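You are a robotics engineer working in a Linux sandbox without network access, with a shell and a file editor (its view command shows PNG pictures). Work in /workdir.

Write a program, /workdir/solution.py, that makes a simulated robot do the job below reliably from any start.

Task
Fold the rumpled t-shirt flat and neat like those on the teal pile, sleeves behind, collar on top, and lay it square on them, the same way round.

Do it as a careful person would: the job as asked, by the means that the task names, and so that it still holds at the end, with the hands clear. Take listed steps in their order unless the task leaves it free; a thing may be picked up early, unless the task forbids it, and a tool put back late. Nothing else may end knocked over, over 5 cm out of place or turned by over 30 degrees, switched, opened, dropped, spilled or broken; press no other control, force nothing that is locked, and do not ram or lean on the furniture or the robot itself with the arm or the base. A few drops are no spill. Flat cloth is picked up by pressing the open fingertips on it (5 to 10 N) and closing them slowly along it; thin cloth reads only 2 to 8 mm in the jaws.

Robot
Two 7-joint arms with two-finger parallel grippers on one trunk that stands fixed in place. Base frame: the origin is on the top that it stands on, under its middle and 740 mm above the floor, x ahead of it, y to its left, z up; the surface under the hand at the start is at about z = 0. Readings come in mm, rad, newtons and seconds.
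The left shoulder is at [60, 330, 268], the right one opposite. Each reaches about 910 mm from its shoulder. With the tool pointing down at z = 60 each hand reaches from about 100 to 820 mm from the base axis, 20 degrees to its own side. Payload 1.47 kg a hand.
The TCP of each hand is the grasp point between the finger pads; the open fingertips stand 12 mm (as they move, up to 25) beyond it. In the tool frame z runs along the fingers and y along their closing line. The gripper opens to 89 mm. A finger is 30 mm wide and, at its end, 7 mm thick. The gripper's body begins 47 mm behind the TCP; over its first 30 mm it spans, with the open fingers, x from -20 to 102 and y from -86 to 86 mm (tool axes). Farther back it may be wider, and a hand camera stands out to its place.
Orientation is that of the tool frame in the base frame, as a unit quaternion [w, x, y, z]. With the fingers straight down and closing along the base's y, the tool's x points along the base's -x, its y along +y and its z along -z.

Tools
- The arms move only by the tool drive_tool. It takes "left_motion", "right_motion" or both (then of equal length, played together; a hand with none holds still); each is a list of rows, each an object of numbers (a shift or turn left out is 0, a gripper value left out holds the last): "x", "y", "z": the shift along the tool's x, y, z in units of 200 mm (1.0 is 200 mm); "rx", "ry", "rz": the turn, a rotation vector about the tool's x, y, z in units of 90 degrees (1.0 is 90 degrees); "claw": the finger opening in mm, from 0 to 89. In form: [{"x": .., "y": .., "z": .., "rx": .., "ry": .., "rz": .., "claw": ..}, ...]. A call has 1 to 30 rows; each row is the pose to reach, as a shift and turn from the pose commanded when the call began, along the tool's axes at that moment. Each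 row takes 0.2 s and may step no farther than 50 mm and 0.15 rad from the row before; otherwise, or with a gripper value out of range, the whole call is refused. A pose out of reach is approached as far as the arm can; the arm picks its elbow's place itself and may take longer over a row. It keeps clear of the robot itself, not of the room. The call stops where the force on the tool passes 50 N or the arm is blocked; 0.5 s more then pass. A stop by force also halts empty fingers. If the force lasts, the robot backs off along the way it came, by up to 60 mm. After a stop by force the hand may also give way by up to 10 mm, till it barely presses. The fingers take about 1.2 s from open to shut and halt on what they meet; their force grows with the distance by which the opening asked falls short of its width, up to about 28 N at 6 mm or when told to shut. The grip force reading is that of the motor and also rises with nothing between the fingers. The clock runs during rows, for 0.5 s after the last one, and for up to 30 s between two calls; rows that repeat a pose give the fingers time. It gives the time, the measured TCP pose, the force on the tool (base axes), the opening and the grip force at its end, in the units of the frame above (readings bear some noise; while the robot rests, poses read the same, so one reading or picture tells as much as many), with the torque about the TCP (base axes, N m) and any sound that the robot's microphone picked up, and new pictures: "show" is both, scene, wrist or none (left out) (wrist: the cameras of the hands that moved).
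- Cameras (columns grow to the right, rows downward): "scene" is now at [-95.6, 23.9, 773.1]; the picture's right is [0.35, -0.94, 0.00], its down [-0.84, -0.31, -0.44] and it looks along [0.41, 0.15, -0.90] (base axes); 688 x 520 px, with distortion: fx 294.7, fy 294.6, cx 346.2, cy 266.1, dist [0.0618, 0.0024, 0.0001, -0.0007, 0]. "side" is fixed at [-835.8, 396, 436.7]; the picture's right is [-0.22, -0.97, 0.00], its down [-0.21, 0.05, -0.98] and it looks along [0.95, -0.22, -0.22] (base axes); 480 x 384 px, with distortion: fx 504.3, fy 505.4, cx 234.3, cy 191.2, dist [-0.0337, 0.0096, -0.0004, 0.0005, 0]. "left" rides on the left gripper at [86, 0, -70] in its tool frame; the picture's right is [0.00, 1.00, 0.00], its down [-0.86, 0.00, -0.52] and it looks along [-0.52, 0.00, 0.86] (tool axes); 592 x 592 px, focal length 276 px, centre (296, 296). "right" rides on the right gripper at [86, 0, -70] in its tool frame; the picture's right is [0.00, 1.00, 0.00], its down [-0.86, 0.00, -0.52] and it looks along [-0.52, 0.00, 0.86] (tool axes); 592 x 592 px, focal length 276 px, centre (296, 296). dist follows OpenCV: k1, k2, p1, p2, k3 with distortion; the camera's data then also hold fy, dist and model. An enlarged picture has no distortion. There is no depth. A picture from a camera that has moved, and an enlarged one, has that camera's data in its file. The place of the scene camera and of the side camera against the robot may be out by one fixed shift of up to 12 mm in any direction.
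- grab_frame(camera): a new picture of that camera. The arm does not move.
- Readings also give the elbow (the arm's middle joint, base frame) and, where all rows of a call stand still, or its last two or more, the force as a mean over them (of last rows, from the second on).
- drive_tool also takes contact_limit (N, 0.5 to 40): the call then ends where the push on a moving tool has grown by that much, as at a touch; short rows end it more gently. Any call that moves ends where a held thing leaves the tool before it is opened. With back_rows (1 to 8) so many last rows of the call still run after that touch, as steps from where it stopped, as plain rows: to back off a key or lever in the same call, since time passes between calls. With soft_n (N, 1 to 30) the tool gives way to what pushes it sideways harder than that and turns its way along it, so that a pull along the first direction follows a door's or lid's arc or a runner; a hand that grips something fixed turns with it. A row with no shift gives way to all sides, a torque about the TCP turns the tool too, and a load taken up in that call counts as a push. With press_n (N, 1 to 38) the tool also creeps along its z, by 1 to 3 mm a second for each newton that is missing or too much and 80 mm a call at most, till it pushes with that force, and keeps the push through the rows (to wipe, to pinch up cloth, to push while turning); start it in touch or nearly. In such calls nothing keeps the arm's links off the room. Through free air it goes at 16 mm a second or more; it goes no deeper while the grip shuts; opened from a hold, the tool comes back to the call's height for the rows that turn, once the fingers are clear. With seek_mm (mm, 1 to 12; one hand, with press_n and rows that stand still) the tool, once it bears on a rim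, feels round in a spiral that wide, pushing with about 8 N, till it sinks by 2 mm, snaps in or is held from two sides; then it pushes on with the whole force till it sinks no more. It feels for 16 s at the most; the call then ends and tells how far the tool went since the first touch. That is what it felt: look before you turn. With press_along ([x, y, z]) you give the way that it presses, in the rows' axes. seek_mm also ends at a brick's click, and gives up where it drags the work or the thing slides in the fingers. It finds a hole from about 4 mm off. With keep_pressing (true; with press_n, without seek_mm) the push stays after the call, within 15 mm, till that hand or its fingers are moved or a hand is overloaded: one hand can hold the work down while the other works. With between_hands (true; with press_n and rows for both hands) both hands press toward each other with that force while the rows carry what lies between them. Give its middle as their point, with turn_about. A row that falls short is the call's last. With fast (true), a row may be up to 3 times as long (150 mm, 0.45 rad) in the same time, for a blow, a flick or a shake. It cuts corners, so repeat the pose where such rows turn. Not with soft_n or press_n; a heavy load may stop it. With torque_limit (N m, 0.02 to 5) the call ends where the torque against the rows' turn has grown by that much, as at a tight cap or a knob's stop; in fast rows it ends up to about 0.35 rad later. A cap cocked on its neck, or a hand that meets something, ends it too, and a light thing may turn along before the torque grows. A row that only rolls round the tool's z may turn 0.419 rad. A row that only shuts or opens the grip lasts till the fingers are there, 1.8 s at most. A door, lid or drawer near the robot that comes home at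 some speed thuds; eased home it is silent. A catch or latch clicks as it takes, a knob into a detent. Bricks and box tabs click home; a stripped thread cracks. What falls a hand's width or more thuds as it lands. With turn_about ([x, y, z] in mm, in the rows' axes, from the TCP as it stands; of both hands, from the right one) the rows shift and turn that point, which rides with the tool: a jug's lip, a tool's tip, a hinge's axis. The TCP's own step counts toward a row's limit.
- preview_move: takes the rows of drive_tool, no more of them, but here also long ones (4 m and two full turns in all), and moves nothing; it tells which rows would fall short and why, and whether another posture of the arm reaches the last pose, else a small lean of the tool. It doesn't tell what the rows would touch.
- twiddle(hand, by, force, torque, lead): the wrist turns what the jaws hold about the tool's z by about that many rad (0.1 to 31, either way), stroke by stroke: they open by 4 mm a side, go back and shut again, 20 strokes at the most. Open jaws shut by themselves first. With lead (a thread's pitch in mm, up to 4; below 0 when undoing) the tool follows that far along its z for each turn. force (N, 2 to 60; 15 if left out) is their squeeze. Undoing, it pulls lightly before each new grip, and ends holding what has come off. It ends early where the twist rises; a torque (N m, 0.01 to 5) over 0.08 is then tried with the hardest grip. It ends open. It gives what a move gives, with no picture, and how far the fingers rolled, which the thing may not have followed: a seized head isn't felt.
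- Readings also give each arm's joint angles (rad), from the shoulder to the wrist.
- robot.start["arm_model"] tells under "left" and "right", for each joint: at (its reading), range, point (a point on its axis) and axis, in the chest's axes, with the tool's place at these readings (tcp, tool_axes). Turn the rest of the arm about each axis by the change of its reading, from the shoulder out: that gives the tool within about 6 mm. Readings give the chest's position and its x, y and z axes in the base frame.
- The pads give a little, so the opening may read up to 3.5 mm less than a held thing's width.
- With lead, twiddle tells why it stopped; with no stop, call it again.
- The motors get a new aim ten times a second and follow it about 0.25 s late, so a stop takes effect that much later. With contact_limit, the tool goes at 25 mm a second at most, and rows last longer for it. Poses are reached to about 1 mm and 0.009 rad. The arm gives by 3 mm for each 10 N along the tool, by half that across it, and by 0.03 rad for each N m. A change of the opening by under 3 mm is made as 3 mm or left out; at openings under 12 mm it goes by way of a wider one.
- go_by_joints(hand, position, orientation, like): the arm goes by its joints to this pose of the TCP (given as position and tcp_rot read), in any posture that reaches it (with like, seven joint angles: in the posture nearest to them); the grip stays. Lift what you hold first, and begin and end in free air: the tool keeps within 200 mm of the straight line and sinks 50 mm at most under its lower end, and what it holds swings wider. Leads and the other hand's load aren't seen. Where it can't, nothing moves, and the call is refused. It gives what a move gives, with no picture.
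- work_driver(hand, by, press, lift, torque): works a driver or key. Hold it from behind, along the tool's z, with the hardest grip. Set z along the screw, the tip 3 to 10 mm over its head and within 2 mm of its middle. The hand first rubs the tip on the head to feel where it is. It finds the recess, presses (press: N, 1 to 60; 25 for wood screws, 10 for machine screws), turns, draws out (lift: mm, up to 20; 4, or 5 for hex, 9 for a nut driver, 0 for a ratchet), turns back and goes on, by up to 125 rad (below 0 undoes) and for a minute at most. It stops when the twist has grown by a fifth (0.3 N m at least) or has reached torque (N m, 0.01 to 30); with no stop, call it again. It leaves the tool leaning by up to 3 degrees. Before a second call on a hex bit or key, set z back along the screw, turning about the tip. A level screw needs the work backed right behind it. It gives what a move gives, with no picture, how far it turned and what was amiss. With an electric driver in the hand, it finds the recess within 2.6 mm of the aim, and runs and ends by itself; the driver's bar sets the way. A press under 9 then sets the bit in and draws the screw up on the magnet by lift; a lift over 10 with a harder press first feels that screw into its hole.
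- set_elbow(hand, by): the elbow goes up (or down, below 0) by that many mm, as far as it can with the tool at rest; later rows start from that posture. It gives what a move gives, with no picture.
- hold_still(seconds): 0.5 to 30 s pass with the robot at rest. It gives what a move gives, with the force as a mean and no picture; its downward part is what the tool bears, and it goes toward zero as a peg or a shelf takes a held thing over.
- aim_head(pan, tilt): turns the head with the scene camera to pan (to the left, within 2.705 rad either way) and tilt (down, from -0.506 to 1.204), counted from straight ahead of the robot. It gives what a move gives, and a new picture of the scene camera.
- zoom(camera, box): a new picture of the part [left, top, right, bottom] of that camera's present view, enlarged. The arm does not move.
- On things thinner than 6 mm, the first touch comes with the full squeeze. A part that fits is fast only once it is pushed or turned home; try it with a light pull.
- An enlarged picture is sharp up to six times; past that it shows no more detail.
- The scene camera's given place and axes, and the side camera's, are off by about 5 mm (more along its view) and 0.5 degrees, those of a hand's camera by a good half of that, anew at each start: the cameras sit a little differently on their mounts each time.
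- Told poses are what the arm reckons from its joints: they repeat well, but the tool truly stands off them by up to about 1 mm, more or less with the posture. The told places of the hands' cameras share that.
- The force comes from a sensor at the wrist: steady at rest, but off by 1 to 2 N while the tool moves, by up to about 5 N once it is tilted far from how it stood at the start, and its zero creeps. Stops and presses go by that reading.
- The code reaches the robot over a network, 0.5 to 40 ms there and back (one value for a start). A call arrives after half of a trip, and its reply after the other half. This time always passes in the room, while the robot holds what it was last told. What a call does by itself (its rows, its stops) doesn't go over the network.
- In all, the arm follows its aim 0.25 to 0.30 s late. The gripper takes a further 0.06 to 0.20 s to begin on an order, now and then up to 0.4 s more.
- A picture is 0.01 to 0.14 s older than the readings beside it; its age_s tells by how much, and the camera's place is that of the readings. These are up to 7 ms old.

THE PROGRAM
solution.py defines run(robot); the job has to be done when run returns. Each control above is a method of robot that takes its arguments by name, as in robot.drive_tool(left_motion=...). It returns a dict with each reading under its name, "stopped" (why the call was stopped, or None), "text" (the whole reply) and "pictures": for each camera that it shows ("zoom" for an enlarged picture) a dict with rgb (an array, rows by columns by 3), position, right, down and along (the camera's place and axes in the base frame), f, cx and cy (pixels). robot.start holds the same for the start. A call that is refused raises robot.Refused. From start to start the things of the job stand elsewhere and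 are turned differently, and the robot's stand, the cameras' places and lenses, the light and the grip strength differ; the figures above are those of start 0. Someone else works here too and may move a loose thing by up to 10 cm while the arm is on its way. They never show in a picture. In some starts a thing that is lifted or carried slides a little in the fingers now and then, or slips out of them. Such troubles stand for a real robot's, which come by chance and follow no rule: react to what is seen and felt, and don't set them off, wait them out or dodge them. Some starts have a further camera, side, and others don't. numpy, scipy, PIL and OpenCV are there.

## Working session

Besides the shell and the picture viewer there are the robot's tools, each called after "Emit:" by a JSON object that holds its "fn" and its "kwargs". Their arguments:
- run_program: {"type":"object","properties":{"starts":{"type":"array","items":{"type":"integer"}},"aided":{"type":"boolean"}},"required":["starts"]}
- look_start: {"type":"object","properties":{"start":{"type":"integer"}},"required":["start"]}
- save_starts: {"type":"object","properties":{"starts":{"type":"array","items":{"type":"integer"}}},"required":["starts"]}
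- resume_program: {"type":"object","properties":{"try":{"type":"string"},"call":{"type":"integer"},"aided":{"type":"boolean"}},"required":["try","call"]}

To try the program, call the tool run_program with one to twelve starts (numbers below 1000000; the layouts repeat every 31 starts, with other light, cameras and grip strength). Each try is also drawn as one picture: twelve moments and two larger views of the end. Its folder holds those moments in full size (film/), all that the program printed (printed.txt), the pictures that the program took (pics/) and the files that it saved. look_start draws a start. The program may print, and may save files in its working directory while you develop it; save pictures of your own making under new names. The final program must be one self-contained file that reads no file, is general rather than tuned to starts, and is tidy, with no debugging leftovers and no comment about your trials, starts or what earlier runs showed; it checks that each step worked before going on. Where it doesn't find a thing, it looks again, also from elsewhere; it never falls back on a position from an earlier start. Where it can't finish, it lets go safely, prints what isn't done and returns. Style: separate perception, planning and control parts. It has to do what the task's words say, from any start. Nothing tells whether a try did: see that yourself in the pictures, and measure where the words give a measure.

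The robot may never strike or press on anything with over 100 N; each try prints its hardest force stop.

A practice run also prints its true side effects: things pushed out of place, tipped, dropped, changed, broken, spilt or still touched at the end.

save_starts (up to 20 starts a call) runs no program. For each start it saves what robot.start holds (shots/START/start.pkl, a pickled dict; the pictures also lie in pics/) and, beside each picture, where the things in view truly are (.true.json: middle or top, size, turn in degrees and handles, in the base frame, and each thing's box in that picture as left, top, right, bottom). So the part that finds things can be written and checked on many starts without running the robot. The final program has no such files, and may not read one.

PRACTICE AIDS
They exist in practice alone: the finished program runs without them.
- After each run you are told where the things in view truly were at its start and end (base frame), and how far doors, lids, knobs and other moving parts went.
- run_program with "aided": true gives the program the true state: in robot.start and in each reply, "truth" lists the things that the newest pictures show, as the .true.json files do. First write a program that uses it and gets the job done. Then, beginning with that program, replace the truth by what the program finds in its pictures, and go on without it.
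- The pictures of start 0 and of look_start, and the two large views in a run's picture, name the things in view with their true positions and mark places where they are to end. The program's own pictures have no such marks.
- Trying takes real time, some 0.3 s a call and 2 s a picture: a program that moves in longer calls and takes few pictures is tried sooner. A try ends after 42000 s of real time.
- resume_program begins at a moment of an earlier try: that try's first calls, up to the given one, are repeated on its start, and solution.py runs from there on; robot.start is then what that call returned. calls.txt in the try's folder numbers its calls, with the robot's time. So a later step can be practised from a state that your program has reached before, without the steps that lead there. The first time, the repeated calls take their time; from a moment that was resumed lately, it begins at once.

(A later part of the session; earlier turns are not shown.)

```bash
cd /workdir; cat src/d_errands.py src/e_control.py
```

```text
# ============================================================= planning: the errands

LEVEL = (-24, 0, 24)
UPRIGHT = dict(roll=(0, 0, 0), pitch=LEVEL)
LOOK_HEIGHT = 385
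SITES_TRIED = 16

# Zigzags as (offset from the pack's middle, height of the fingertips).  Cloth that is
# lowered as fast as it is moved sideways lies down where it touches, and turns where
# the hands turn.
HALVING = [(110, 385), (100, 370), (-125, 190), (72, 12)]
STACKING = [(100, 385), (75, 360), (-108, 185), (0, 105), (100, 8)]
SIDE_PINCHES = (62, -80)    # along the pack
SIDE_LINE = 95              # across it


@dataclass
class Errand:
    """Pinch the cloth, carry it and lay it down.

    A landing is a list of stops: it starts with the cloth hanging, and its last two
    take the opened hands away.  If widest is set, the cloth is first drawn taut.
    """
    name: str
    hands: tuple
    pinch: Stop
    opening: float
    landings: callable
    widest: float = 0
    landing: list = None
    plan: Plan = None


def stop_at(frame, across, height, gap=0, **lean):
    return Stop(raised(frame.world((0, across)), height), frame.heading, gap, **lean)


def uncrossed(heading):
    """A heading from the right hand to the left, counted so that a turn never crosses the arms."""
    return 90 + wrap(heading - 90)


def pair_pinches(places):
    """The ways to pinch two places at once: (stop, index of the left hand's place)."""
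    ways = [(uncrossed(heading_of(places[i] - places[1 - i])), i) for i in (0, 1)]
    return [(Stop(raised(places.mean(0), 0), heading, norm(places[0] - places[1]), **UPRIGHT), i)
            for heading, i in sorted(ways, key=lambda way: abs(way[0] - 90)) if abs(heading - 90) < 140]


def zigzag(frame, sense, base, gap, path, least_roll):
    """A landing along a path that counts to the frame's left (sense 1) or right (-1)."""
    *turns, (end, low) = path
    trailing = tuple(sorted(-sense * roll for roll in (least_roll, 33, 45)))
    return [stop_at(frame, sense * across, base + height, gap, pitch=LEVEL) for across, height in turns] + [
        stop_at(frame, sense * end, base + low, gap, roll=trailing, pitch=LEVEL),
        stop_at(frame, sense * (end + 30), base + low + 50, gap, roll=trailing, pitch=LEVEL),
        stop_at(frame, sense * end, base + 180, max(gap, 260))]


class Planner:
    """Finds places on the table for each errand, and routes there that the arms can go."""

    def __init__(self, postures, table, pile):
        self.postures, self.pile = postures, pile
        free = table & ~hull_mask(pile_points(pile, 15))
        feet = [(arm.shoulder, 70) for arm in postures.arms.values()] + [(ball, 50) for ball in MAST[-3:]]
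        for centre, radius in feet:
            free &= norm(GRID - centre[:2]) > radius
        self.room = depth_inside(free)
        self.sides = [(hand, side) for hand in HANDS for side in (1, -1)
                      if postures.plan(self.stacking(hand, side), HANDS, postures.rest)]

    def sites(self, footprint, headings, forward=330):
        """Frames in which the footprint lies on the free table, the handiest first."""
        centres, found, tried = rectangle((200, 520), (-520, 520), 20), [], []
        for heading in headings:
            spots = centres[:, None] + Frame(vec(0, 0), heading).world(footprint)
            room = sample(self.room, spots).min(1)
            cost = (np.abs(centres - (forward, 0)) @ (0.7, 1) + 2 * abs(abs(heading) - 90)
                    - 4 * np.minimum(room, 30))
            found += [(c, Frame(centre, heading)) for c, centre in zip(cost[room > 0], centres[room > 0])]
        for _, site in sorted(found, key=lambda f: f[0]):
            if all(site.heading != t.heading or norm(site.origin - t.origin) > 45 for t in tried):
                tried.append(site)
                yield site

    def settle(self, errand):
        """The errand with the first landing that can be planned, or None."""
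        pinch, rest = errand.pinch, self.postures.rest
        above = replace(pinch, centre=pinch.centre + (0, 0, 170), gap=pinch.gap and max(pinch.gap, 240))
        pick = [above] + [replace(pinch, centre=pinch.centre + (0, 0, z)) for z in (70, 15)]
        if not self.postures.plan(pick, errand.hands, rest):
            return None
        for landing in itertools.islice(errand.landings(max(pinch.gap, 0.92 * errand.widest)), SITES_TRIED):
            hover = replace(landing[0], gap=pinch.gap)
            lift = replace(hover, centre=raised(pinch.centre, min(hover.centre[2], 330)), heading=pinch.heading)
            plan = self.postures.plan(pick + [lift, hover] + landing, errand.hands, rest)
            if plan and all(self.postures.swings(end, rest) is not None for end in (plan.first, plan.last)):
                return replace(errand, landing=landing, plan=plan)
        return None

    def resettle(self, errand, here, joints, landings):
        """The errand planned anew from a stop where the cloth is held, or None."""
        for landing in itertools.islice(landings, 2 * SITES_TRIED):
            plan = self.postures.plan([here] + landing, errand.hands, joints, errand.plan.flips)
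            if plan:
                return replace(errand, landing=landing, plan=plan)
        return None

    # ------------------------------------------------------------------- landings

    def trails(self, heading):
        """Landings that lay cloth which hangs from one hand out in a line."""
        for site in self.sites(rectangle((-230, 240), (-80, 80)), (90, -90)):
            turned = heading + (site.heading - heading + 90) % 180 - 90
            yield [Stop(raised(site.world((along, 0)), height), turned)
                   for along, height in ((-295, 545), (225, 25), (225, 80), (225, 180))]

    def spreads(self, gap, hang):
        """Landings that lay the cloth's hanging edge down first and draw the rest toward the robot."""
        def landings(depth):
            low = max(hang - 1.1 * depth, 40)
            path = [(-depth / 2, hang), (depth / 2, low), (depth / 2, 25), (depth / 2, 80), (depth / 2, 180)]
            footprint = rectangle((-235, 235), (-depth / 2 - 5, depth / 2 + 30))
            for site in self.sites(footprint, (90, 75, 105), 360):
                yield [stop_at(site, across, height, gap) for across, height in path]
        return itertools.chain(itertools.islice(landings(290), 4), itertools.islice(landings(245), 6),
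                               landings(205))

    def halvings(self, gap, sense):
        """Landings that halve the shirt where it can be taken on to the pile."""
        body, sleeves = rectangle((-170, 170), (-120, 120)), rectangle((-255, 255), (-70, 70))
        for site in itertools.islice(self.sites(np.r_[body, sleeves], (90, 75, 105, 60, 120)), 40):
            landing = zigzag(site, sense, 0, gap, HALVING, 0)
            if (self.postures.plan(landing, HANDS, self.postures.rest)
                    and self.stack(Frame(site.origin, site.heading + 90 * sense))):
                yield landing

    def stacking(self, collar_hand, side):
        """The landing on the pile for a pack held at its left (side 1) or right (-1)."""
        ahead = SIDE[collar_hand]
        frame = Frame(self.pile.world((np.mean(SIDE_PINCHES), 0)), uncrossed(self.pile.heading + 90 - 90 * ahead))
        return zigzag(frame, side * ahead, PILE_TOP, np.ptp(SIDE_PINCHES), STACKING, 15)

    # -------------------------------------------------------------------- errands

    def draw_out(self, place, heading, height=0):
        """Hang the shirt from one point and lay it out in a line."""
        for hand in sorted(HANDS, key=lambda h: SIDE[h] * (self.pile.origin[1] - 0.3 * place[1])):
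            for turn in (0, 45, -45, 90):
                pinch = Stop(raised(place, height), heading + turn, **UPRIGHT)
                errand = self.settle(Errand("draw out", (hand,), pinch, 50, lambda _, h=pinch.heading: self.trails(h)))
                if errand:
                    return errand
        return None

    def spread(self, name, places, hang, widest):
        """Hold the shirt taut by two points and lay its lower part out flat."""
        return first_of(self.settle(Errand(name, HANDS, pinch, 45, lambda gap: self.spreads(gap, hang), widest))
                        for pinch, _ in pair_pinches(places))

    def halve(self, shoulders, front_up):
        """Hold the shirt by its shoulders and lay it down front up, the lower half underneath."""
        def landings(left_place):
            return lambda gap: self.halvings(gap, -1 if (left_place == 0) == front_up else 1)
        return first_of(self.settle(Errand("halve", HANDS, pinch, 40, landings(left_place)))
                        for pinch, left_place in pair_pinches(shoulders))

    def stack(self, pack):
        """Hold the halved shirt along one side and lay it on the pile with both sides under."""
        for hand, side in self.sides:
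            pinch = Stop(raised(pack.world((np.mean(SIDE_PINCHES), side * SIDE_LINE)), 0),
                         uncrossed(pack.heading + 90 - 90 * SIDE[hand]), np.ptp(SIDE_PINCHES), **UPRIGHT)
            errand = self.settle(Errand("stack", HANDS, pinch, 45, lambda _: [self.stacking(hand, side)]))
            if errand:
                return errand
        return None


def first_of(candidates):
    return next((c for c in candidates if c is not None), None)


def plan_look(postures, place):
    """A hand and the joint angles of both arms for looking down on a place, or None."""
    for outward, hand, heading in itertools.product(
            (0, 70, 140, 210), sorted(HANDS, key=lambda h: -SIDE[h] * place[1]), (0, 45, -45, 90)):
        spot = place + outward * unit(place - postures.arms[hand].shoulder[:2])
        spot[0] = min(spot[0], 470)
        plan = postures.plan([Stop(raised(spot, LOOK_HEIGHT), heading, 0, (0, 0, 0), LEVEL)], (hand,), postures.rest)
        if plan:
            return hand, plan.first
    return None


# ========================================================================= control

HOLDING = 0.8       # least opening with cloth in the jaws
STRETCH = 0.9       # newtons for each mm by which taut cloth is stretched


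class Mishap(Exception):
    """A step did not go as planned; the next look decides how to go on."""


class Unfinished(Exception):
    """The job can't be completed."""


class Body:
    """Moves the robot and keeps its latest readings."""

    def __init__(self, robot, postures):
        self.robot, self.postures, self.now = robot, postures, dict(robot.start)

    def call(self, tool, **arguments):
        try:
            reply = getattr(self.robot, tool)(**arguments)
        except self.robot.Refused as refusal:
            raise Mishap(f"{tool} was refused: {refusal}") from refusal
        self.now.update(reply)
        return reply

    def joints(self):
        return {h: np.array(self.now[h + "_joint angles"]) for h in HANDS}

    def pose(self, hand):
        turn = Rotation.from_quat(np.roll(self.now[hand + "_tcp_rot"], -1))
        return np.array(self.now[hand + "_position"]), turn.as_matrix()

    def tip(self, hand):
        tcp, tool = self.pose(hand)
        return tcp + FINGERTIP * tool[:, 2]

    def holds(self, hand):
        return HOLDING < self.now[hand + "_opening"] < 20

    def picture(self, hand):
        return self.call("grab_frame", camera=hand)["pictures"][hand]

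    def row(self, hand, pose, claw):
        tcp, tool = self.pose(hand)
        shift = tool.T @ (pose[0] - tcp) / 200
        turn = Rotation.from_matrix(tool.T @ pose[1]).as_rotvec() / (np.pi / 2)
        row = dict(zip(("x", "y", "z", "rx", "ry", "rz"), np.r_[shift, turn].tolist()))
        return row if claw is None else {**row, "claw": claw}

    def drive(self, goals, stride=47, claw=None, **options):
        """Move through the poses; returns why the robot stopped early, if it did."""
        starts = [{h: self.pose(h) for h in goals[0]}] + goals
        rows = [row for a, b in zip(starts, goals) for row in rows_between(a, b, stride)]
        for i in range(0, len(rows), 30):
            motions = {h + "_motion": [self.row(h, row[h], claw) for row in rows[i:i + 30]] for h in goals[0]}
            stopped = self.call("drive_tool", **motions, **options)["stopped"]
            if stopped:
                return stopped
        return None

    def follow(self, goals, stride=47, claw=None):
        """Move through the poses with the elbows kept up, and make sure of arriving."""
        raises = [sagged for _, sagged in self.postures.foresee(goals, self.joints())]
        count = next((k + 1 for k, sagged in enumerate(raises) if sagged), len(goals))
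        stopped = self.drive(goals[:count], stride, claw)
        if stopped or any(norm(self.pose(h)[0] - tcp) > 15 for h, (tcp, _) in goals[count - 1].items()):
            raise Mishap(stopped or "an arm fell short")
        for hand in goals[0]:
            if self.postures.arms[hand].elbow_sag(self.joints()[hand]) > 0.8 * MOST_SAG:
                self.call("set_elbow", hand=hand, by=150)
        if goals[count:]:
            self.follow(goals[count:], stride, claw)

    def shifted(self, shifts):
        return [{h: (self.pose(h)[0] + shift, self.pose(h)[1]) for h, shift in shifts.items()}]

    def grip(self, hands, openings, **options):
        self.call("drive_tool", **{h + "_motion": [{"claw": float(w)} for w in openings] for h in hands}, **options)

    def assume(self, joints):
        """Take both empty hands to these postures."""
        swings = self.postures.swings(self.joints(), joints)
        if swings is None:
            raise Mishap("the arms have no clear way")
        for hand, q in swings:
            tcp, tool = (a[0] for a in self.postures.arms[hand].forward(q[None])[:2])
            stopped = self.call("go_by_joints", hand=hand, position=tcp.tolist(), like=q.tolist(),
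                                orientation=np.roll(Rotation.from_matrix(tool).as_quat(), 1).tolist())["stopped"]
            if stopped:
                raise Mishap(stopped)

    def pinch(self, hands, opening):
        """Press the fingertips on the cloth and close them slowly along it."""
        self.grip(hands, [opening] * 7 + list(opening * vec(0.75, 0.5, 0.25, 0)), press_n=7)
        self.check_hold(hands)

    def check_hold(self, hands):
        if not all(self.holds(h) for h in hands):
            raise Mishap("a hand has no cloth")

    def tauten(self, widest):
        """Move the hands apart till the cloth pulls, then ease it; returns their gap."""
        line = self.tip("left") - self.tip("right")
        if widest > norm(line):
            self.drive(self.shifted({h: SIDE[h] * unit(line) * (widest - norm(line)) / 2 for h in HANDS}),
                       4.5, contact_limit=3)
        pull = np.mean([-SIDE[h] * unit(line) @ self.now[h + "_contact_force"] for h in HANDS])
        if pull > 1.5:
            self.follow(self.shifted({h: -SIDE[h] * unit(line) * (pull / STRETCH + 4) / 2 for h in HANDS}))
        return norm(self.tip("left") - self.tip("right"))

    def let_go(self):
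        """Open the hands that are shut, low over the table if they can get there, and raise them."""
        hands = [h for h in HANDS if self.now[h + "_opening"] < 20]
        for height in (100, 200):
            down = self.shifted({h: vec(0, 0, min(height - self.tip(h)[2], 0)) for h in hands})
            if any(self.holds(h) for h in hands) and self.postures.track(down, self.joints())[0]:
                self.drive(down)
                break
        if hands:
            self.grip(hands, [50])
        up = {h: vec(0, 0, 170 - self.tip(h)[2]) for h in HANDS if self.tip(h)[2] < 160}
        if up:
            self.drive(self.shifted(up))


# ========================================================================= the job

ROUNDS = 24
NECK_MISFIT, HEM_MISFIT = 5.5, 6.5


class Job:
    """Looks, chooses the errand that brings the shirt nearest to done, and runs it."""

    def __init__(self, robot):
        self.postures = Postures(robot.start)
        self.body = Body(robot, self.postures)
        self.table = self.planner = self.place = None
        self.last, self.tries = None, 0

    def look(self, place):
        """A picture from above a place."""
        found = plan_look(self.postures, np.array(place[:2], float))
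        if found is None:
            raise Mishap("there is no pose to look from")
        hand, joints = found
        self.body.assume(joints)
        if self.body.now[hand + "_opening"] < 80:
            self.body.grip([hand], [89])
        return self.body.picture(hand)

    def sweep(self):
        """Pictures of the table from more and more places."""
        for place in ((340, 330), (340, -330)):
            yield self.look(place)
        for place in ((300, 0), (260, 560), (260, -560), (450, 200), (450, -200)):
            if self.table is None or sample(self.table, place):
                yield self.look(place)

    def survey(self):
        """Find the table and the pile."""
        pictures = []
        for picture in self.sweep():
            pictures.append(picture)
            if len(pictures) > 1:
                self.table = find_table(View(pictures, 0))
                pile = first_of(find_pile([p]) for p in pictures[::-1])
                if pile and self.table is not None and self.measure_pile(pile.origin):
                    return
        raise Unfinished("the pile was not found")

    def measure_pile(self, place):
        """Take the pile's place from straight above; returns whether it was found."""
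        pile = find_pile([self.look(place)])
        if pile and norm(pile.origin - place) > 40:
            pile = find_pile([self.look(pile.origin)])
        if pile:
            self.planner = Planner(self.postures, self.table, pile)
        return pile is not None

    def find_shirt(self):
        """The loose shirt seen from above, or None if it is not on the table."""
        def spot(pictures):
            if View(pictures, PILE_TOP - 5).bare(pile_points(self.planner.pile, -25)):
                self.survey()
            return Shirt.find(pictures, self.table, self.planner.pile)

        first = [] if self.place is None else [self.look(self.place)]
        for picture in itertools.chain(first, self.sweep()):
            shirt, pictures = spot([picture]), [picture]
            if shirt and norm(shirt.middle - picture["position"][:2]) > 150:
                pictures = [self.look(shirt.middle)]
                shirt = spot(pictures)
            if shirt and shirt.outline.seen.mean() < 0.9:
                shirt = spot(pictures + [self.look(shirt.outline.points[~shirt.outline.seen].mean(0))])
            if shirt:
                return shirt
        return None

    def options(self, shirt):
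        """The errands that would help, best first; None for those that can't be planned."""
        if shirt is None:
            pile = self.planner.pile
            yield self.planner.draw_out(pile.world((55, 50)), pile.heading, PILE_TOP + 15)
            return
        neck, misfit = shirt.neck()
        if misfit < NECK_MISFIT:
            pack = shirt.halved(neck)
            if pack and self.measure_pile(self.planner.pile.origin):
                yield self.planner.stack(pack)
            yield self.planner.halve(shirt.shoulders(neck), shirt.front_up(neck))
        corners, misfit = shirt.hem()
        if misfit < HEM_MISFIT and self.last != "turn over":
            yield self.planner.spread("turn over", corners, BODY_LENGTH + 5, BODY_WIDTH - 30)
        ends = np.array([shirt.inward(end, 18)[0] for end in shirt.ends()])
        if self.last == "draw out" and norm(ends[0] - ends[1]) > 270:
            yield self.planner.spread("spread", ends, 325, SLEEVE_SPAN)
        tips = shirt.tips()
        for k in range(len(tips)):
            yield self.planner.draw_out(*shirt.inward(tips[(k + self.tries % 2) % len(tips)], 18))

    def carry_out(self, errand, shirt):
        body, hands = self.body, errand.hands
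        above, near, down, lift, hover = errand.plan.legs[:5]
        body.assume(errand.plan.first)
        if shirt and View([body.picture(h) for h in hands], 4).bare(shirt.core):
            raise Mishap("the shirt has been moved")
        body.follow(above + near + down, 40, errand.opening)
        body.pinch(hands, errand.opening)
        body.follow(lift + hover)
        body.check_hold(hands)
        if errand.widest:
            gap = body.tauten(errand.widest)
            body.check_hold(hands)
            errand = self.planner.resettle(errand, replace(errand.landing[0], gap=gap), body.joints(),
                                           errand.landings(gap))
            if errand is None:
                raise Mishap("there is no way to lay the shirt down")
        self.place = np.mean([stop.centre[:2] for stop in errand.landing[:3]], 0)
        *lay, withdraw, rise = errand.plan.legs[-len(errand.landing):]
        for leg in lay:
            body.follow(leg, 28 if errand.name in ("halve", "stack") else 40)
            body.check_hold(hands)
        body.grip(hands, [28 if errand.name == "stack" else 40])
        body.follow(withdraw + rise, 30)

    def advance(self):
        """Do one errand; returns whether the job is done after it."""
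        if self.planner is None:
            self.survey()
        shirt = self.find_shirt()
        errand = first_of(self.options(shirt))
        if errand is None:
            raise Unfinished("no way was found to take hold of the shirt")
        self.tries += self.last in ("spread", "turn over") and errand.name == "draw out"
        self.last = None
        self.carry_out(errand, shirt)
        self.last = errand.name
        if errand.name != "stack":
            return False
        faults = stack_faults([self.look(self.planner.pile.origin)], self.planner.pile)
        if faults:
            print("The shirt has to be folded again:", " and ".join(faults))
        return not faults

    def finish(self):
        for _ in range(ROUNDS):
            try:
                if self.advance():
                    return
            except Mishap as mishap:
                print("Trying again:", mishap)
                self.body.let_go()
        raise Unfinished("the shirt would not come out neat")


def run(robot):
    job = Job(robot)
    try:
        job.finish()
        print("The shirt lies folded on the pile.")
    except (Unfinished, Mishap) as reason:
        print("The shirt is not folded on the pile:", reason)
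```

```bash
cd /workdir; cat dev/overlay.py dev/x10.py sim/ideal.py sim/d1.py sim/cloth.py dev/cover.py dev/looks.py dev/runmock.py
```

```text
# ---- development overlay
import os, pickle, time
DEV = dict(t0=time.time(), n=0, truth=None, hook=None, cheat=False)
try:
    START = int(os.path.basename(os.getcwd()).split('start')[1].split('_')[0])
except Exception:
    START = -1
_print = print
def print(*a):
    _print(f"[{DEV.get('t', 0):.0f}s/{time.time() - DEV['t0']:.0f}]", *a, flush=True)
    if START >= 0:
        with open('log.txt', 'a') as f: _print(f"[{DEV.get('t', 0):.0f}s/{time.time() - DEV['t0']:.0f}]", *a, file=f)
def keep(tag, pic, **more):
    DEV['n'] += 1
    if START >= 0 or DEV.get('dir'):
        name = f"{DEV.get('dir', '.')}/{DEV['n']:03d}_{tag.replace(' ', '')}"
        cv2.imwrite(name + '.png', pic['rgb'][..., ::-1])
        pickle.dump(dict(pic={k: v for k, v in pic.items() if k != 'rgb'}, truth=DEV['truth'], **more), open(name + '.pkl', 'wb'))
_call = Body.call
def call(self, tool, **k):
    r = _call(self, tool, **k); DEV['t'] = r.get('t', DEV.get('t', 0))
    if r.get('truth'): DEV['truth'] = r['truth']
    if r.get('stopped'): print('   stopped:', r['stopped'])
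    for line in r.get('text', '').split('\n'):
        if any(w in line for w in ('reach', 'sound', 'slid', 'thud')): print('   !', line[:200])
    return r
Body.call = call
def state(b, tag):
    print('  ', tag, *[f"{h[0]}: {b.tip(h).round()} o={b.now[h + '_opening']} F={b.now[h + '_contact_force']}" for h in HANDS])
def true_shirt():
    return next((t for t in DEV['truth'] or [] if t['name'] == 'teal t-shirt'), None)
def scene(job, tag, at):
    b = job.body
    if DEV['hook']: return DEV['hook'](tag)
    d = np.array(at, float) - (-100, 0, 780); pan, tilt = np.arctan2(d[1], d[0] + 60), min(1.2, np.arctan2(-d[2], norm(d[:2])))
    if abs(pan - b.now['head pan, tilt'][0]) + abs(tilt - b.now['head pan, tilt'][1]) > 0.35: b.call('aim_head', pan=float(pan), tilt=float(tilt))
    b.call('grab_frame', camera='scene')
    keep(tag + '_scene', b.call('zoom', camera='scene', box=[140, 105, 548, 415])['pictures']['zoom'])
    t = true_shirt()
    if t: print('      truth', {k: t[k] for k in ('own_corners', 'neck', 'top_z')})
_look = Job.look
def look(self, place):
    p = _look(self, place); pile = self.planner and self.planner.pile
    keep('look', p, pile=pile and (pile.origin, pile.heading)); return p
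Job.look = look
_mp = Job.measure_pile
def measure_pile(self, place):
    r = _mp(self, place)
    print('pile', r and (self.planner.pile.origin.round(1), round(self.planner.pile.heading, 1), self.planner.sides), [(t['centre'], t['yaw'] + 90) for t in DEV['truth'] or [] if t['name'].startswith('folded')])
    return r
Job.measure_pile = measure_pile
_options = Job.options
def options(self, shirt):
    if shirt:
        n, m = shirt.neck(); c, hm = shirt.hem(); e = shirt.ends(); t = true_shirt()
        print(f"shirt at {shirt.middle.round()} area {len(shirt.cells) * 4 / 100:.0f} seen {shirt.outline.seen.mean():.2f} len {norm(e[0] - e[1]):.0f} neck {n.origin.round()} {n.heading:.0f} fit {m:.1f} up {shirt.front_up(n)} prints {[n.local(p).round().tolist() for p in shirt.view.prints()]} hem {c.round().tolist()} fit {hm:.1f}")
        if t: print('      truth', {k: t[k] for k in ('own_corners', 'neck', 'top_z')})
        if t and DEV['cheat']:
            global NECK_MISFIT, HEM_MISFIT
            C = np.array(t['own_corners'])[:2, :2]; N = np.array(t['neck'][:2]); o = shirt.outline; seeds = o.seeds(); NECK_MISFIT = HEM_MISFIT = 0
            near = seeds[norm(seeds[:, :2] - N) < 20]
            if len(near):
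                n2, m2 = o.fit(NECK_OUTLINE, near); print(f'      cheat neck {n2.origin.round()} {n2.heading:.0f} fit {m2:.1f}')
                if norm(n2.origin - N) < 25 and sample(shirt.region, n2.world(rectangle((-130, -50), (-100, 100)))).mean() > .95:
                    shirt.neck = lambda: (n2, m2); NECK_MISFIT = 7.5
            if norm(C[0] - C[1]) > 250 and all(norm(o.nearest(p) - p) < 14 for p in (C[0], C[1], C.mean(0))):
                all_seeds = o.seeds; o.seeds = lambda: seeds[norm(seeds[:, :2] - C.mean(0)) < 40]; c, hm = shirt.hem(); o.seeds = all_seeds
                print('      cheat hem', c.round().tolist(), round(hm, 1))
                if min(norm(c - C).max(), norm(c[::-1] - C).max()) < 55: shirt.hem = lambda: (c, hm); HEM_MISFIT = 11
    for e in _options(self, shirt):
        if e is None: print('   an option has no plan')
        yield e
Job.options = options
_co = Job.carry_out
def carry_out(self, e, shirt):
    print('ERRAND', e.name, e.hands, 'pinch', e.pinch.centre.round(), round(e.pinch.heading), round(e.pinch.gap), 'landing', e.landing[0].centre.round(), e.landing[-3].centre.round(), round(e.landing[0].heading), e.plan.flips)
    DEV.update(job=self, errand=e, legs=0)
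    _co(self, e, shirt)
Job.carry_out = carry_out
_pinch = Body.pinch
def pinch(self, hands, opening):
    try: _pinch(self, hands, opening)
    finally:
        state(self, 'pinched'); DEV['legs'] = 1
        if DEV['hook']: DEV['hook']('pinched')
        elif DEV['errand'].name in ('halve', 'stack'):
            for h in hands: keep('pinched_' + h, self.picture(h))
Body.pinch = pinch
_ch = Body.check_hold
def check_hold(self, hands):
    if DEV['legs']:
        DEV['legs'] += 1; e = DEV['errand']; state(self, 'held')
        if DEV['hook'] or e.name in ('halve', 'stack') or DEV['legs'] == (3 if e.widest else 2):
            scene(DEV['job'], e.name, raised(e.landing[0].centre, 170))
            if e.name == 'stack' and not DEV['hook']: keep('held', self.picture(hands[0]))
    _ch(self, hands)
Body.check_hold = check_hold
_sf = stack_faults
def stack_faults(pictures, pile):
    r = _sf(pictures, pile); t = true_shirt(); print('STACKED', r, t)
    if t: print('   local corners', pile.local(np.array(t.get('corners', [[0, 0]]))).round().tolist(), 'neck', pile.local(np.array(t['neck'])).round())
    return r


# ---- experiment 10
DEV['cheat'] = True
ROUNDS = 9
VAR = max(START, 0) % 3
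FOLDING = [(-112, 255), (-102, 220), (100, 12)]
def zigzag2(frame, sense, gap, path, roll):
    *turns, (end, low) = path
    r = tuple(sorted(-sense * x for x in roll))
    return [stop_at(frame, sense * a, h, gap, pitch=LEVEL) for a, h in turns] + [
        stop_at(frame, sense * end, low, gap, roll=r, pitch=LEVEL), stop_at(frame, sense * (end + 10), low + 55, gap, roll=r, pitch=LEVEL), stop_at(frame, sense * end, 180, max(gap, 260))]
def halvings(self, gap, sense, fold=False):
    body, sleeves = rectangle((-170, 170), (-120, 120)), rectangle((-255, 255), (-70, 70))
    for need in (True, False):
      for site in itertools.islice(self.sites(np.r_[body, sleeves], (90, 75, 105, 60, 120)), 14):
        landing = zigzag2(site, -sense, gap, FOLDING, (0, 30, 45)) if fold else zigzag2(site, sense, gap, HALVING, [(0, 30, 45), (-15, 0, 15), (-30, -15, 0)][VAR])
        if self.postures.plan(landing, HANDS, self.postures.rest) and (not need or self.stack(Frame(site.origin, site.heading + 90 * sense))):
            DEV['site'] = Frame(site.origin, site.heading + 90 * sense); yield landing
Planner.halvings = halvings
def fold(self, neck):
    places = neck.world([(-203, 115), (-203, -115)])
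    return first_of(self.settle(Errand("halve", HANDS, pinch, 45, lambda gap, l=l: self.halvings(gap, -1 if l == 0 else 1, True))) for pinch, l in pair_pinches(places))
def options2(self, shirt):
    gen = options(self, shirt)
    if shirt is None: yield from gen; return
    _halve, _stack = Planner.halve, Planner.stack
    def halve(pl, shoulders, up):
        neck = shirt.neck()[0]
        if up and sample(shirt.region, neck.world(rectangle((-235, -60), (-135, 135)))).mean() > .97:
            e = fold(pl, neck); print('   FOLD LINE', bool(e))
            if e: DEV['kind'] = 'fold'; return e
        DEV['kind'] = 'z'; return _halve(pl, shoulders, up)
    Planner.halve = halve
    try:
        first = None
        if self.last == 'halve' and shirt.view.prints():
            DEV['halves'] = DEV.get('halves', 0) + 1; site = DEV['site']
            print('   HALVED', DEV['kind'], VAR, 'site', site.origin.round(), site.heading, 'prints', [site.local(p).round() for p in shirt.view.prints()], 'extent', site.local(shirt.cells).min(0).round(), site.local(shirt.cells).max(0).round())
            t = true_shirt()
            if t: print('      local neck', site.local(np.array(t['neck'])).round(), 'corners', site.local(np.array(t['own_corners'])).round().tolist())
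            pack = Frame(shirt.view.prints()[0] + 35 * toward(site.heading), site.heading)
            if DEV['halves'] > (DEV['kind'] == 'z' and START % 2):
                first = self.planner.stack(pack); print('   stack planned', bool(first))
        e = first or first_of(gen)
    finally: Planner.halve = _halve
    yield e
Job.options = options2
_adv = Job.advance
def advance(self):
    r = _adv(self)
    if self.last == 'stack': scene(self, 'final', raised(self.planner.pile.origin, 50)); return True
    return r
Job.advance = advance
import os; os.environ['OMP_NUM_THREADS']='1'
import sys,time; sys.path[:0]=['/workdir/sim']
from mock import *; import ctl
def taxes(heading,roll=0,pitch=0): return Rot.from_euler('ZXY',[heading,roll,pitch],degrees=True).as_matrix()@np.diag([1.,-1,-1])
def tw(h): return V(np.cos(np.radians(h)),np.sin(np.radians(h)),0)
class Ideal(Mock):
    """floating hands; bar poses are (centre xyz, heading, gap, roll)"""
    def __init__(s,state,pile=(300,-500,0),**k):
        Mock.render,r=(lambda *a,**k:None),Mock.render
        super().__init__(1,state=state,**{'lg':16,**k}); Mock.render=r
        s.edge=2000; s.c.K[10]=2000; s.pile=V(*pile[:2],0); s.pileR=Rz(pile[2]-90); s.warn=lambda *a:None
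        for h,H in s.h.items(): H.p=H.cp=H.ap=V(300,400*(1 if h=='left' else -1),600)
        s.settle(1)
    def links(s,H): return []
    def settle(s,t): s.still=0; [s.tick({}) for _ in range(int(t*100))]
    def goal(s,hands,c,heading,gap,roll=0):
        R=taxes(heading,roll); return {h:(V(*c)+tw(heading)*sg*gap/2-25*R[:,2],R) for h,sg in(('left',1),('right',-1)) if h in hands}
    def go(s,c,heading=None,gap=None,roll=0,v=150,wait=.4):
        s.heading=s.heading if heading is None else heading; s.gap=s.gap if gap is None else gap
        g=s.goal(s.hands,c,s.heading,s.gap,roll); n=max(int(max(max(np.linalg.norm(g[h][0]-s.h[h].cp)/v,np.linalg.norm(rv(s.h[h].cR.T@g[h][1]))/.7) for h in g)*100),5)
        s.glide(g,n); [s.tick({}) for _ in range(int(wait*100))]
    def jump(s,c,heading,gap,w,hands=HANDS):
        s.hands,s.heading,s.gap=hands,heading,gap
        for h,(p,R) in s.goal(hands,c,heading,gap).items(): H=s.h[h]; H.p=H.cp=H.ap=p; H.R=H.cR=R; H.w=H.wt=H.weff=w
    def pinch(s,c,heading,gap,w=45,hands=HANDS,z=0):
        s.jump((*c[:2],z+70),heading,gap,w,hands); s.go((*c[:2],z+8))
        rows=[{'claw':float(w)}]*3+[{'claw':float(w*f)} for f in(.75,.5,.25,0)]
        s.solve=lambda H,p,R,note=None:(p,R); s.check=lambda:None
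        s.drive_tool(**{h+'_motion':rows for h in hands},press_n=7)
        return [round(s.h[h].w,1) for h in hands]
    def release(s,w=30,back=70):
        for h in s.hands: s.h[h].wt=w
        s.settle(.9); s.glide({h:(s.h[h].cp-s.h[h].cR[:,2]*back,s.h[h].cR) for h in s.hands},60); s.glide({h:(s.h[h].cp+V(0,0,100),s.h[h].cR) for h in s.hands},50); s.settle(.5)
        for h,H in s.h.items(): H.p=H.cp=H.ap=V(300,1400*(1 if h=='left' else -1),600)
        s.settle(.5)
def save(film,cols,w=300): cv2.imwrite('/workdir/view/a.png',mont([f[0] for f in film],cols,w,[f[1] for f in film]))
from ideal import *
film=[]
def A(lg):
    m=Ideal(ctl.flat((300,0),0,True),lg=lg); x0=94   # hem at x0, collar at 506
    print(m.pinch((x0+192,0),90,230)); m.go((412,0,255)); m.go((402,0,220)); m.shot('A%d'%lg); m.go((200,0,12),roll=30); m.release(); m.shot('',True)
    X=m.c.X; c=(X[:,0].min()+X[:,0].max())/2; y=m.pt(0,272)[1]; print('half',np.ptp(X[:,0]),X[:,2].max())
    print(m.pinch((c-9,y+95),0,142)); m.go((c-9,y+50,330)); W=lambda a,z,**k:m.go((291,-500+a,42+z),**k)
    W(100,385); m.shot(); W(75,360); W(-108,185); m.shot(); W(0,105,roll=-15); W(100,8,roll=-33); m.shot(); m.release(); m.eye=(-900,-600,500); m.shot(); m.shot('',True); print(m.score()); return m.film
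def D(lg,gap=130):
    m=Ideal(ctl.flat((300,0),0,True),lg=lg); x0=94
    print(m.pinch((x0+200,95),0,300)); m.go((294,50,330)); W=lambda a,z,**k:m.go((294,a,z),**k)
    W(100,385); m.shot('D%d'%lg); W(75,360); W(-108,185); W(0,105,roll=-15); W(100,8,roll=-33); m.release(); m.shot('',True)
    X=m.c.X; y=(X[:,1].min()+X[:,1].max())/2; print('strip',np.ptp(X[:,1]),X[:,2].max(),m.pt(0,272)-y)
    print(m.pinch((X[:,0].max()-215,y),90,gap)); m.go((330,y,260)); m.go((412,-500,300)); m.shot(); m.go((402,-500,262)); m.go((300,-500,160),roll=15); m.shot(); m.go((195,-500,54),roll=30); m.shot(); m.release(); m.eye=(-900,-600,500); m.shot(); m.shot('',True); print(m.score()); return m.film
for a in sys.argv[1:]: film+=eval(a)
save(film,7,280)
import numpy as np, cv2
from jit import jit
@jit
def step(X:'V',P:'V',W:'F',U:'V',n:'i',E:'I',ne:'i',D:'I',nd:'i',B:'I',KB:'F',nb:'i',C:'I',nc:'i',K:'F',G:'V',BX:'V',nbx:'i',ns:'i'):
    for it in range(ns):
        g=G[0]
        k=K[0]
        for i in range(n):
            a=X[i]
            w=W[i]
            X[i]=a+((a-P[i])*k+g)*w+U[i]*(1.0-w)
            P[i]=a
        k=K[1]
        for m in range(0,nb,3):
            i=B[m]
            j=B[m+1]
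            l=B[m+2]
            a=X[i]
            b=X[j]
            c=X[l]
            d=P[i]+P[l]-P[j]-P[j]
            d=d*KB[m]+(a+c-b-b-d)*k
            X[i]=a-d*W[i]
            X[l]=c-d*W[l]
            X[j]=b+(d+d)*W[j]
        r=K[3]
        for m in range(0,nd,2):
            i=D[m]
            j=D[m+1]
            a=X[i]
            b=X[j]
            d=b-a
            d=d*(max(1.0-r*rsqrt(dot(d,d)+0.001),0.0)*K[4])
            X[i]=a+d*W[i]
            X[j]=b-d*W[j]
        r=K[2]
        for m in range(0,ne,2):
            i=E[m]
            j=E[m+1]
            a=X[i]
            b=X[j]
            d=b-a
            d=d*(0.5-0.5*r*rsqrt(dot(d,d)+0.001))
            X[i]=a+d*W[i]
            X[j]=b-d*W[j]
        r=K[5]
        k=r*r
        for m in range(0,nc,2):
            i=C[m]
            j=C[m+1]
            a=X[i]
            b=X[j]
            d=b-a
            w=dot(d,d)
            if w<k:
                c=rsqrt(w+0.001)
                d=d*c
                w=min(r-w*c,K[9])*0.5
                c=b-P[j]-a+P[i]
                g=dot(c,d)
                c=c-d*g
                c=d*max(w*0.5-g*0.25,0.0)-c*min(0.5,K[6]*0.5*w*rsqrt(dot(c,c)+1e-12))
                X[i]=a-c*W[i]
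                X[j]=b+c*W[j]
        for m in range(0,nbx,8):
            BX[m]=BX[m]+BX[m+5]
            for i in range(n):
                a=X[i]
                d=a-BX[m]
                if dot(d,d)<lane(BX[m+6],0):
                    b=dot(d,BX[m+1])*vec(1,0,0)+dot(d,BX[m+2])*vec(0,1,0)+dot(d,BX[m+3])*vec(0,0,1)
                    c=max(min(b,BX[m+4]),-BX[m+4])
                    c=b-c
                    w=dot(c,c)
                    r=lane(BX[m+6],2)
                    if w<r*r:
                        if w<0.000001:
                            g=BX[m+4]-abs(b)
                            k=min(min(lane(g,0),lane(g,1)),lane(g,2))
                            c=b*max(k-g+0.001,0.0)*vec(1,1,1)+vec(0,0,0.000001)
                            w=r+k
                        else:
                            w=r-sqrt(w)
                        w=min(w,0.5)
                        c=c*rsqrt(dot(c,c))
                        d=lane(c,0)*BX[m+1]+lane(c,1)*BX[m+2]+lane(c,2)*BX[m+3]
                        c=a-P[i]-BX[m+5]
                        c=c-d*dot(c,d)
                        X[i]=a+(d*w-c*min(1.0,lane(BX[m+6],1)*w*rsqrt(dot(c,c)+1e-12)))*W[i]
        r=K[7]
        for i in range(n):
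            a=X[i]
            w=r-lane(a,2)
            if w>0.0 and w<12.0 and lane(a,0)<K[10]:
                k=K[10]-lane(a,0)
                if k<w:
                    X[i]=a+k*vec(1,0,0)*W[i]
                else:
                    c=(a-P[i])*vec(1,1,0)
                    X[i]=a+(w*vec(0,0,1)-c*min(1.0,K[8]*w*rsqrt(dot(c,c)+1e-12)))*W[i]
    return 0
@jit
def pairs(X:'V',R:'V',n:'i',H:'I',N:'I',C:'I',cap:'i',rad:'f',skip:'f'):
    for i in range(16384):
        H[i]=-1
    nc=0
    s=1.0/rad
    for i in range(n):
        a=X[i]
        q=a*s+1000.0
        cx=int(q)
        cy=int(lane(q,1))
        cz=int(lane(q,2))
        for dz in range(-1,2):
            for dy in range(-1,2):
                for dx in range(-1,2):
                    j=H[(cx+dx+(cy+dy)*61+(cz+dz)*3733)&16383]
                    while j>=0:
                        d=X[j]-a
                        if dot(d,d)<rad*rad:
                            d=R[j]-R[i]
                            if dot(d,d)>skip and nc<cap:
                                C[nc]=i
                                C[nc+1]=j
                                nc+=2
                        j=N[j]
        j=(cx+cy*61+cz*3733)&16383
        N[i]=H[j]
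        H[j]=i
    return nc
HALF=[(0,0),(161,0),(163,247),(206,230),(263,297),(146,380),(56,412),(30,400),(0,397)]
class Cloth:
    def __init__(s,lg=12.0,h=8.0,dt=0.0005,mu=0.5,mu_self=0.3,half=HALF,air=3.0):
        s.h=h; s.dt=dt; poly=np.array(half+[(-x,y) for x,y in half[-2:0:-1]],np.float32); s.poly=poly
        idx={}
        for j in range(int(470/h)):
            for i in range(-int(300/h),int(300/h)+1):
                if cv2.pointPolygonTest(poly,(i*h,j*h+1.),True)>=-0.5: idx[i,j]=len(idx)
        Q=[(idx[i,j],idx[i+1,j],idx[i+1,j+1],idx[i,j+1]) for i,j in idx if all(k in idx for k in((i+1,j),(i+1,j+1),(i,j+1)))]
        s.n=n=len(idx); s.R=np.zeros((n,4),np.float32); s.R[:,:2]=np.array(list(idx))*h+[0,1]; s.idx=idx
        s.tri=np.array([t for q in Q for t in((q[0],q[1],q[2]),(q[0],q[2],q[3]))])
        def lines(d,k,mod):
            L=[((i if d[0] else j)%mod,[idx[i+m*d[0],j+m*d[1]] for m in range(k)]) for i,j in idx if all((i+m*d[0],j+m*d[1]) in idx for m in range(k))]
            return [l for _,l in sorted(L,key=lambda t:t[0])]
        s.E=np.array(lines((1,0),2,2)+lines((0,1),2,2),np.int32).ravel(); s.D=np.array(lines((1,1),2,2)+lines((1,-1),2,2),np.int32).ravel()
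        b1=lines((1,0),3,3)+lines((0,1),3,3); b2=lines((1,1),3,3)+lines((1,-1),3,3)
        k=9810*lg**3/h**4*dt*dt
        s.B=np.array(b1+b2,np.int32).ravel(); s.KB=np.repeat([k*2/3]*len(b1)+[k/6]*len(b2),3).astype(np.float32)
        s.rad=2.0; s.dia=0.80*h
        s.K=np.array([1-air*dt,0.01,h,h*2**.5,0.3,s.dia,mu_self,s.rad,mu,0.15,1e4],np.float32)
        s.G=np.array([[0,0,-9810*dt*dt,0]],np.float32)
        s.X=s.R.copy(); s.X[:,2]=s.rad; s.P=s.X.copy(); s.U=np.zeros_like(s.X); s.W=np.ones(n,np.float32)
        s.H=np.zeros(16384,np.int32); s.N=np.zeros(n,np.int32); s.C=np.zeros(200000,np.int32); s.BX=np.zeros((64,4),np.float32); s.nb=0; s.Xb=None
    def run(s,ns):
        if s.Xb is None or np.abs(s.X-s.Xb).max()>1.6:
            s.nc=pairs(s.X,s.R,s.n,s.H,s.N,s.C,len(s.C)-2,s.dia+4.0,(1.5*s.h)**2); s.Xb=s.X.copy()
        step(s.X,s.P,s.W,s.U,s.n,s.E,len(s.E),s.D,len(s.D),s.B,s.KB,len(s.B),s.C,s.nc,s.K,s.G,s.BX,s.nb*8,ns)
    def at(s,a,l): return int(np.argmin(np.hypot(s.R[:,0]-a,s.R[:,1]-l)))
if __name__=='__main__':
    import time
    c=Cloth(); print(c.n); c.X[:,2]+=0; i=c.at(-160,0); c.W[i]=0; c.U[i]=[0,0,250*c.dt,0]
    t=time.time()
    for k in range(250): c.run(20)
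    print(time.time()-t,c.nc,c.X[:,2].min(),c.X[i],np.isnan(c.X).any())
    c.W[i]=1
    t=time.time()
    for k in range(250): c.run(20)
    print(time.time()-t,c.nc,c.X[:,2].max(),np.abs(c.X-c.P).max()/c.dt,np.ptp(c.X,axis=0))
import sys; sys.path.insert(0,'/workdir/dev'); from plan1 import *
for L in range(int(sys.argv[1]),31,2):
    P=planner(L); out=[]
    for sense in(1,-1):
        t=time.time(); l=next(P.halvings(250,sense),None) if P.sides else None
        out.append((l and (l[-3].centre.round().tolist(),l[-3].heading),round(time.time()-t)))
    print(L,P.pile.origin,round(P.pile.heading),[h[0]+str(s) for h,s in P.sides],out,flush=True)
"""looks.py out cols run starts... : top-down maps of every look that preceded an errand"""
import sys,glob,pickle,os,re; os.environ['OMP_NUM_THREADS']='1'; sys.path[:0]=['/workdir/tools']
exec(''.join(open(f).read() for f in sorted(glob.glob('/workdir/src/[ab]*.py'))))
from mont import mont
def load(f):
    d=pickle.load(open(f[:-4]+'.pkl','rb')); d['pic']['rgb']=cv2.imread(f[:-4]+'.png')[...,::-1].copy(); d['shirt']=next((t for t in d['truth'] or [] if t['name']=='teal t-shirt'),None); return d
def topdown(d,c=None,half=(230,300),mm=2,z=4,marks=True):
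    t=d['shirt']; c=np.array(t['centre'][:2]) if c is None else c
    g=c-np.moveaxis(np.indices((int(2*half[0]/mm),int(2*half[1]/mm))),0,-1)*mm+half
    im=cv2.remap(d['pic']['rgb'][...,::-1],pixels(d['pic'],raised(g,z)).astype(np.float32),None,cv2.INTER_LINEAR)
    if t and marks:
        for p,col in zip(t['own_corners']+[t['neck']],[(255,255,255)]*2+[(0,160,255)]*2+[(0,0,255)]):
            q=(c+half-p[:2])/mm; cv2.circle(im,(int(q[1]),int(q[0])),3,col,-1 if p[2]<6 else 1)
    return im
if __name__=='__main__':
    out,cols,run=sys.argv[1:4]; ims=[];lab=[]
    for s in sys.argv[4:]:
        fs=sorted(glob.glob(f'/workdir/runs/{run}_start{s}/[0-9]*.png')); last='start'
        for f,g in zip(fs,fs[1:]+['']):
            if 'look' in f and 'look' not in g:
                d=load(f)
                if d['shirt']: ims.append(topdown(d)); lab.append(f"{s}/{os.path.basename(f)[:3]} {last}")
            elif 'scene' in f: last=os.path.basename(f)[4:].split('_')[0]
    cv2.imwrite(out,mont(ims,int(cols),ims[0].shape[1],lab))
import sys,os,time,subprocess,traceback; os.environ['OMP_NUM_THREADS']='1'; sys.path[:0]=['/workdir/sim']
from mock import *; import ctl
def load(extra=()):
    import types,glob
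    m=types.ModuleType('prog'); sys.modules['prog']=m
    src=''.join(open(f).read() for f in sorted(glob.glob('/workdir/src/*.py'))+list(extra))
    open(f'/tmp/prog{os.getpid()}.py','w').write(src); exec(compile(src,f'/tmp/prog{os.getpid()}.py','exec'),m.__dict__); return m
if __name__=='__main__':
    start=int(sys.argv[1]); kw=eval('dict('+(sys.argv[2] if len(sys.argv)>2 else '')+')')
    P=load(["/workdir/dev/overlay.py"]+sys.argv[3:]); P.ROUNDS=kw.pop('rounds',8); P.DEV['cheat']=kw.pop('cheat',False)
    P.PILE_OUTLINE=[(99,0),(103,30),(114,56),(100,94),(-114,94),(-114,0)]; P.NECK_OUTLINE=[(0,0),(4,30),(15,56),(-17,146)]; P.NECK_TO_PRINT=133
    m=Mock(start,aided=True,**{'lg':13,**kw}); m.check=lambda:None; d=f'/tmp/mock{start}'; os.system(f'rm -rf {d}; mkdir {d}'); P.DEV['dir']=d; P.DEV['hook']=lambda tag:m.shot(tag)
    _l=P.Job.options
    def options(self,shirt): m.shot('look',True); return _l(self,shirt)
    P.Job.options=options
    try: P.run(m)
    except BaseException: traceback.print_exc()
    m.shot('end',True); print(m.score()); m.save(f'/workdir/view/m{start}.png',8,250)
```

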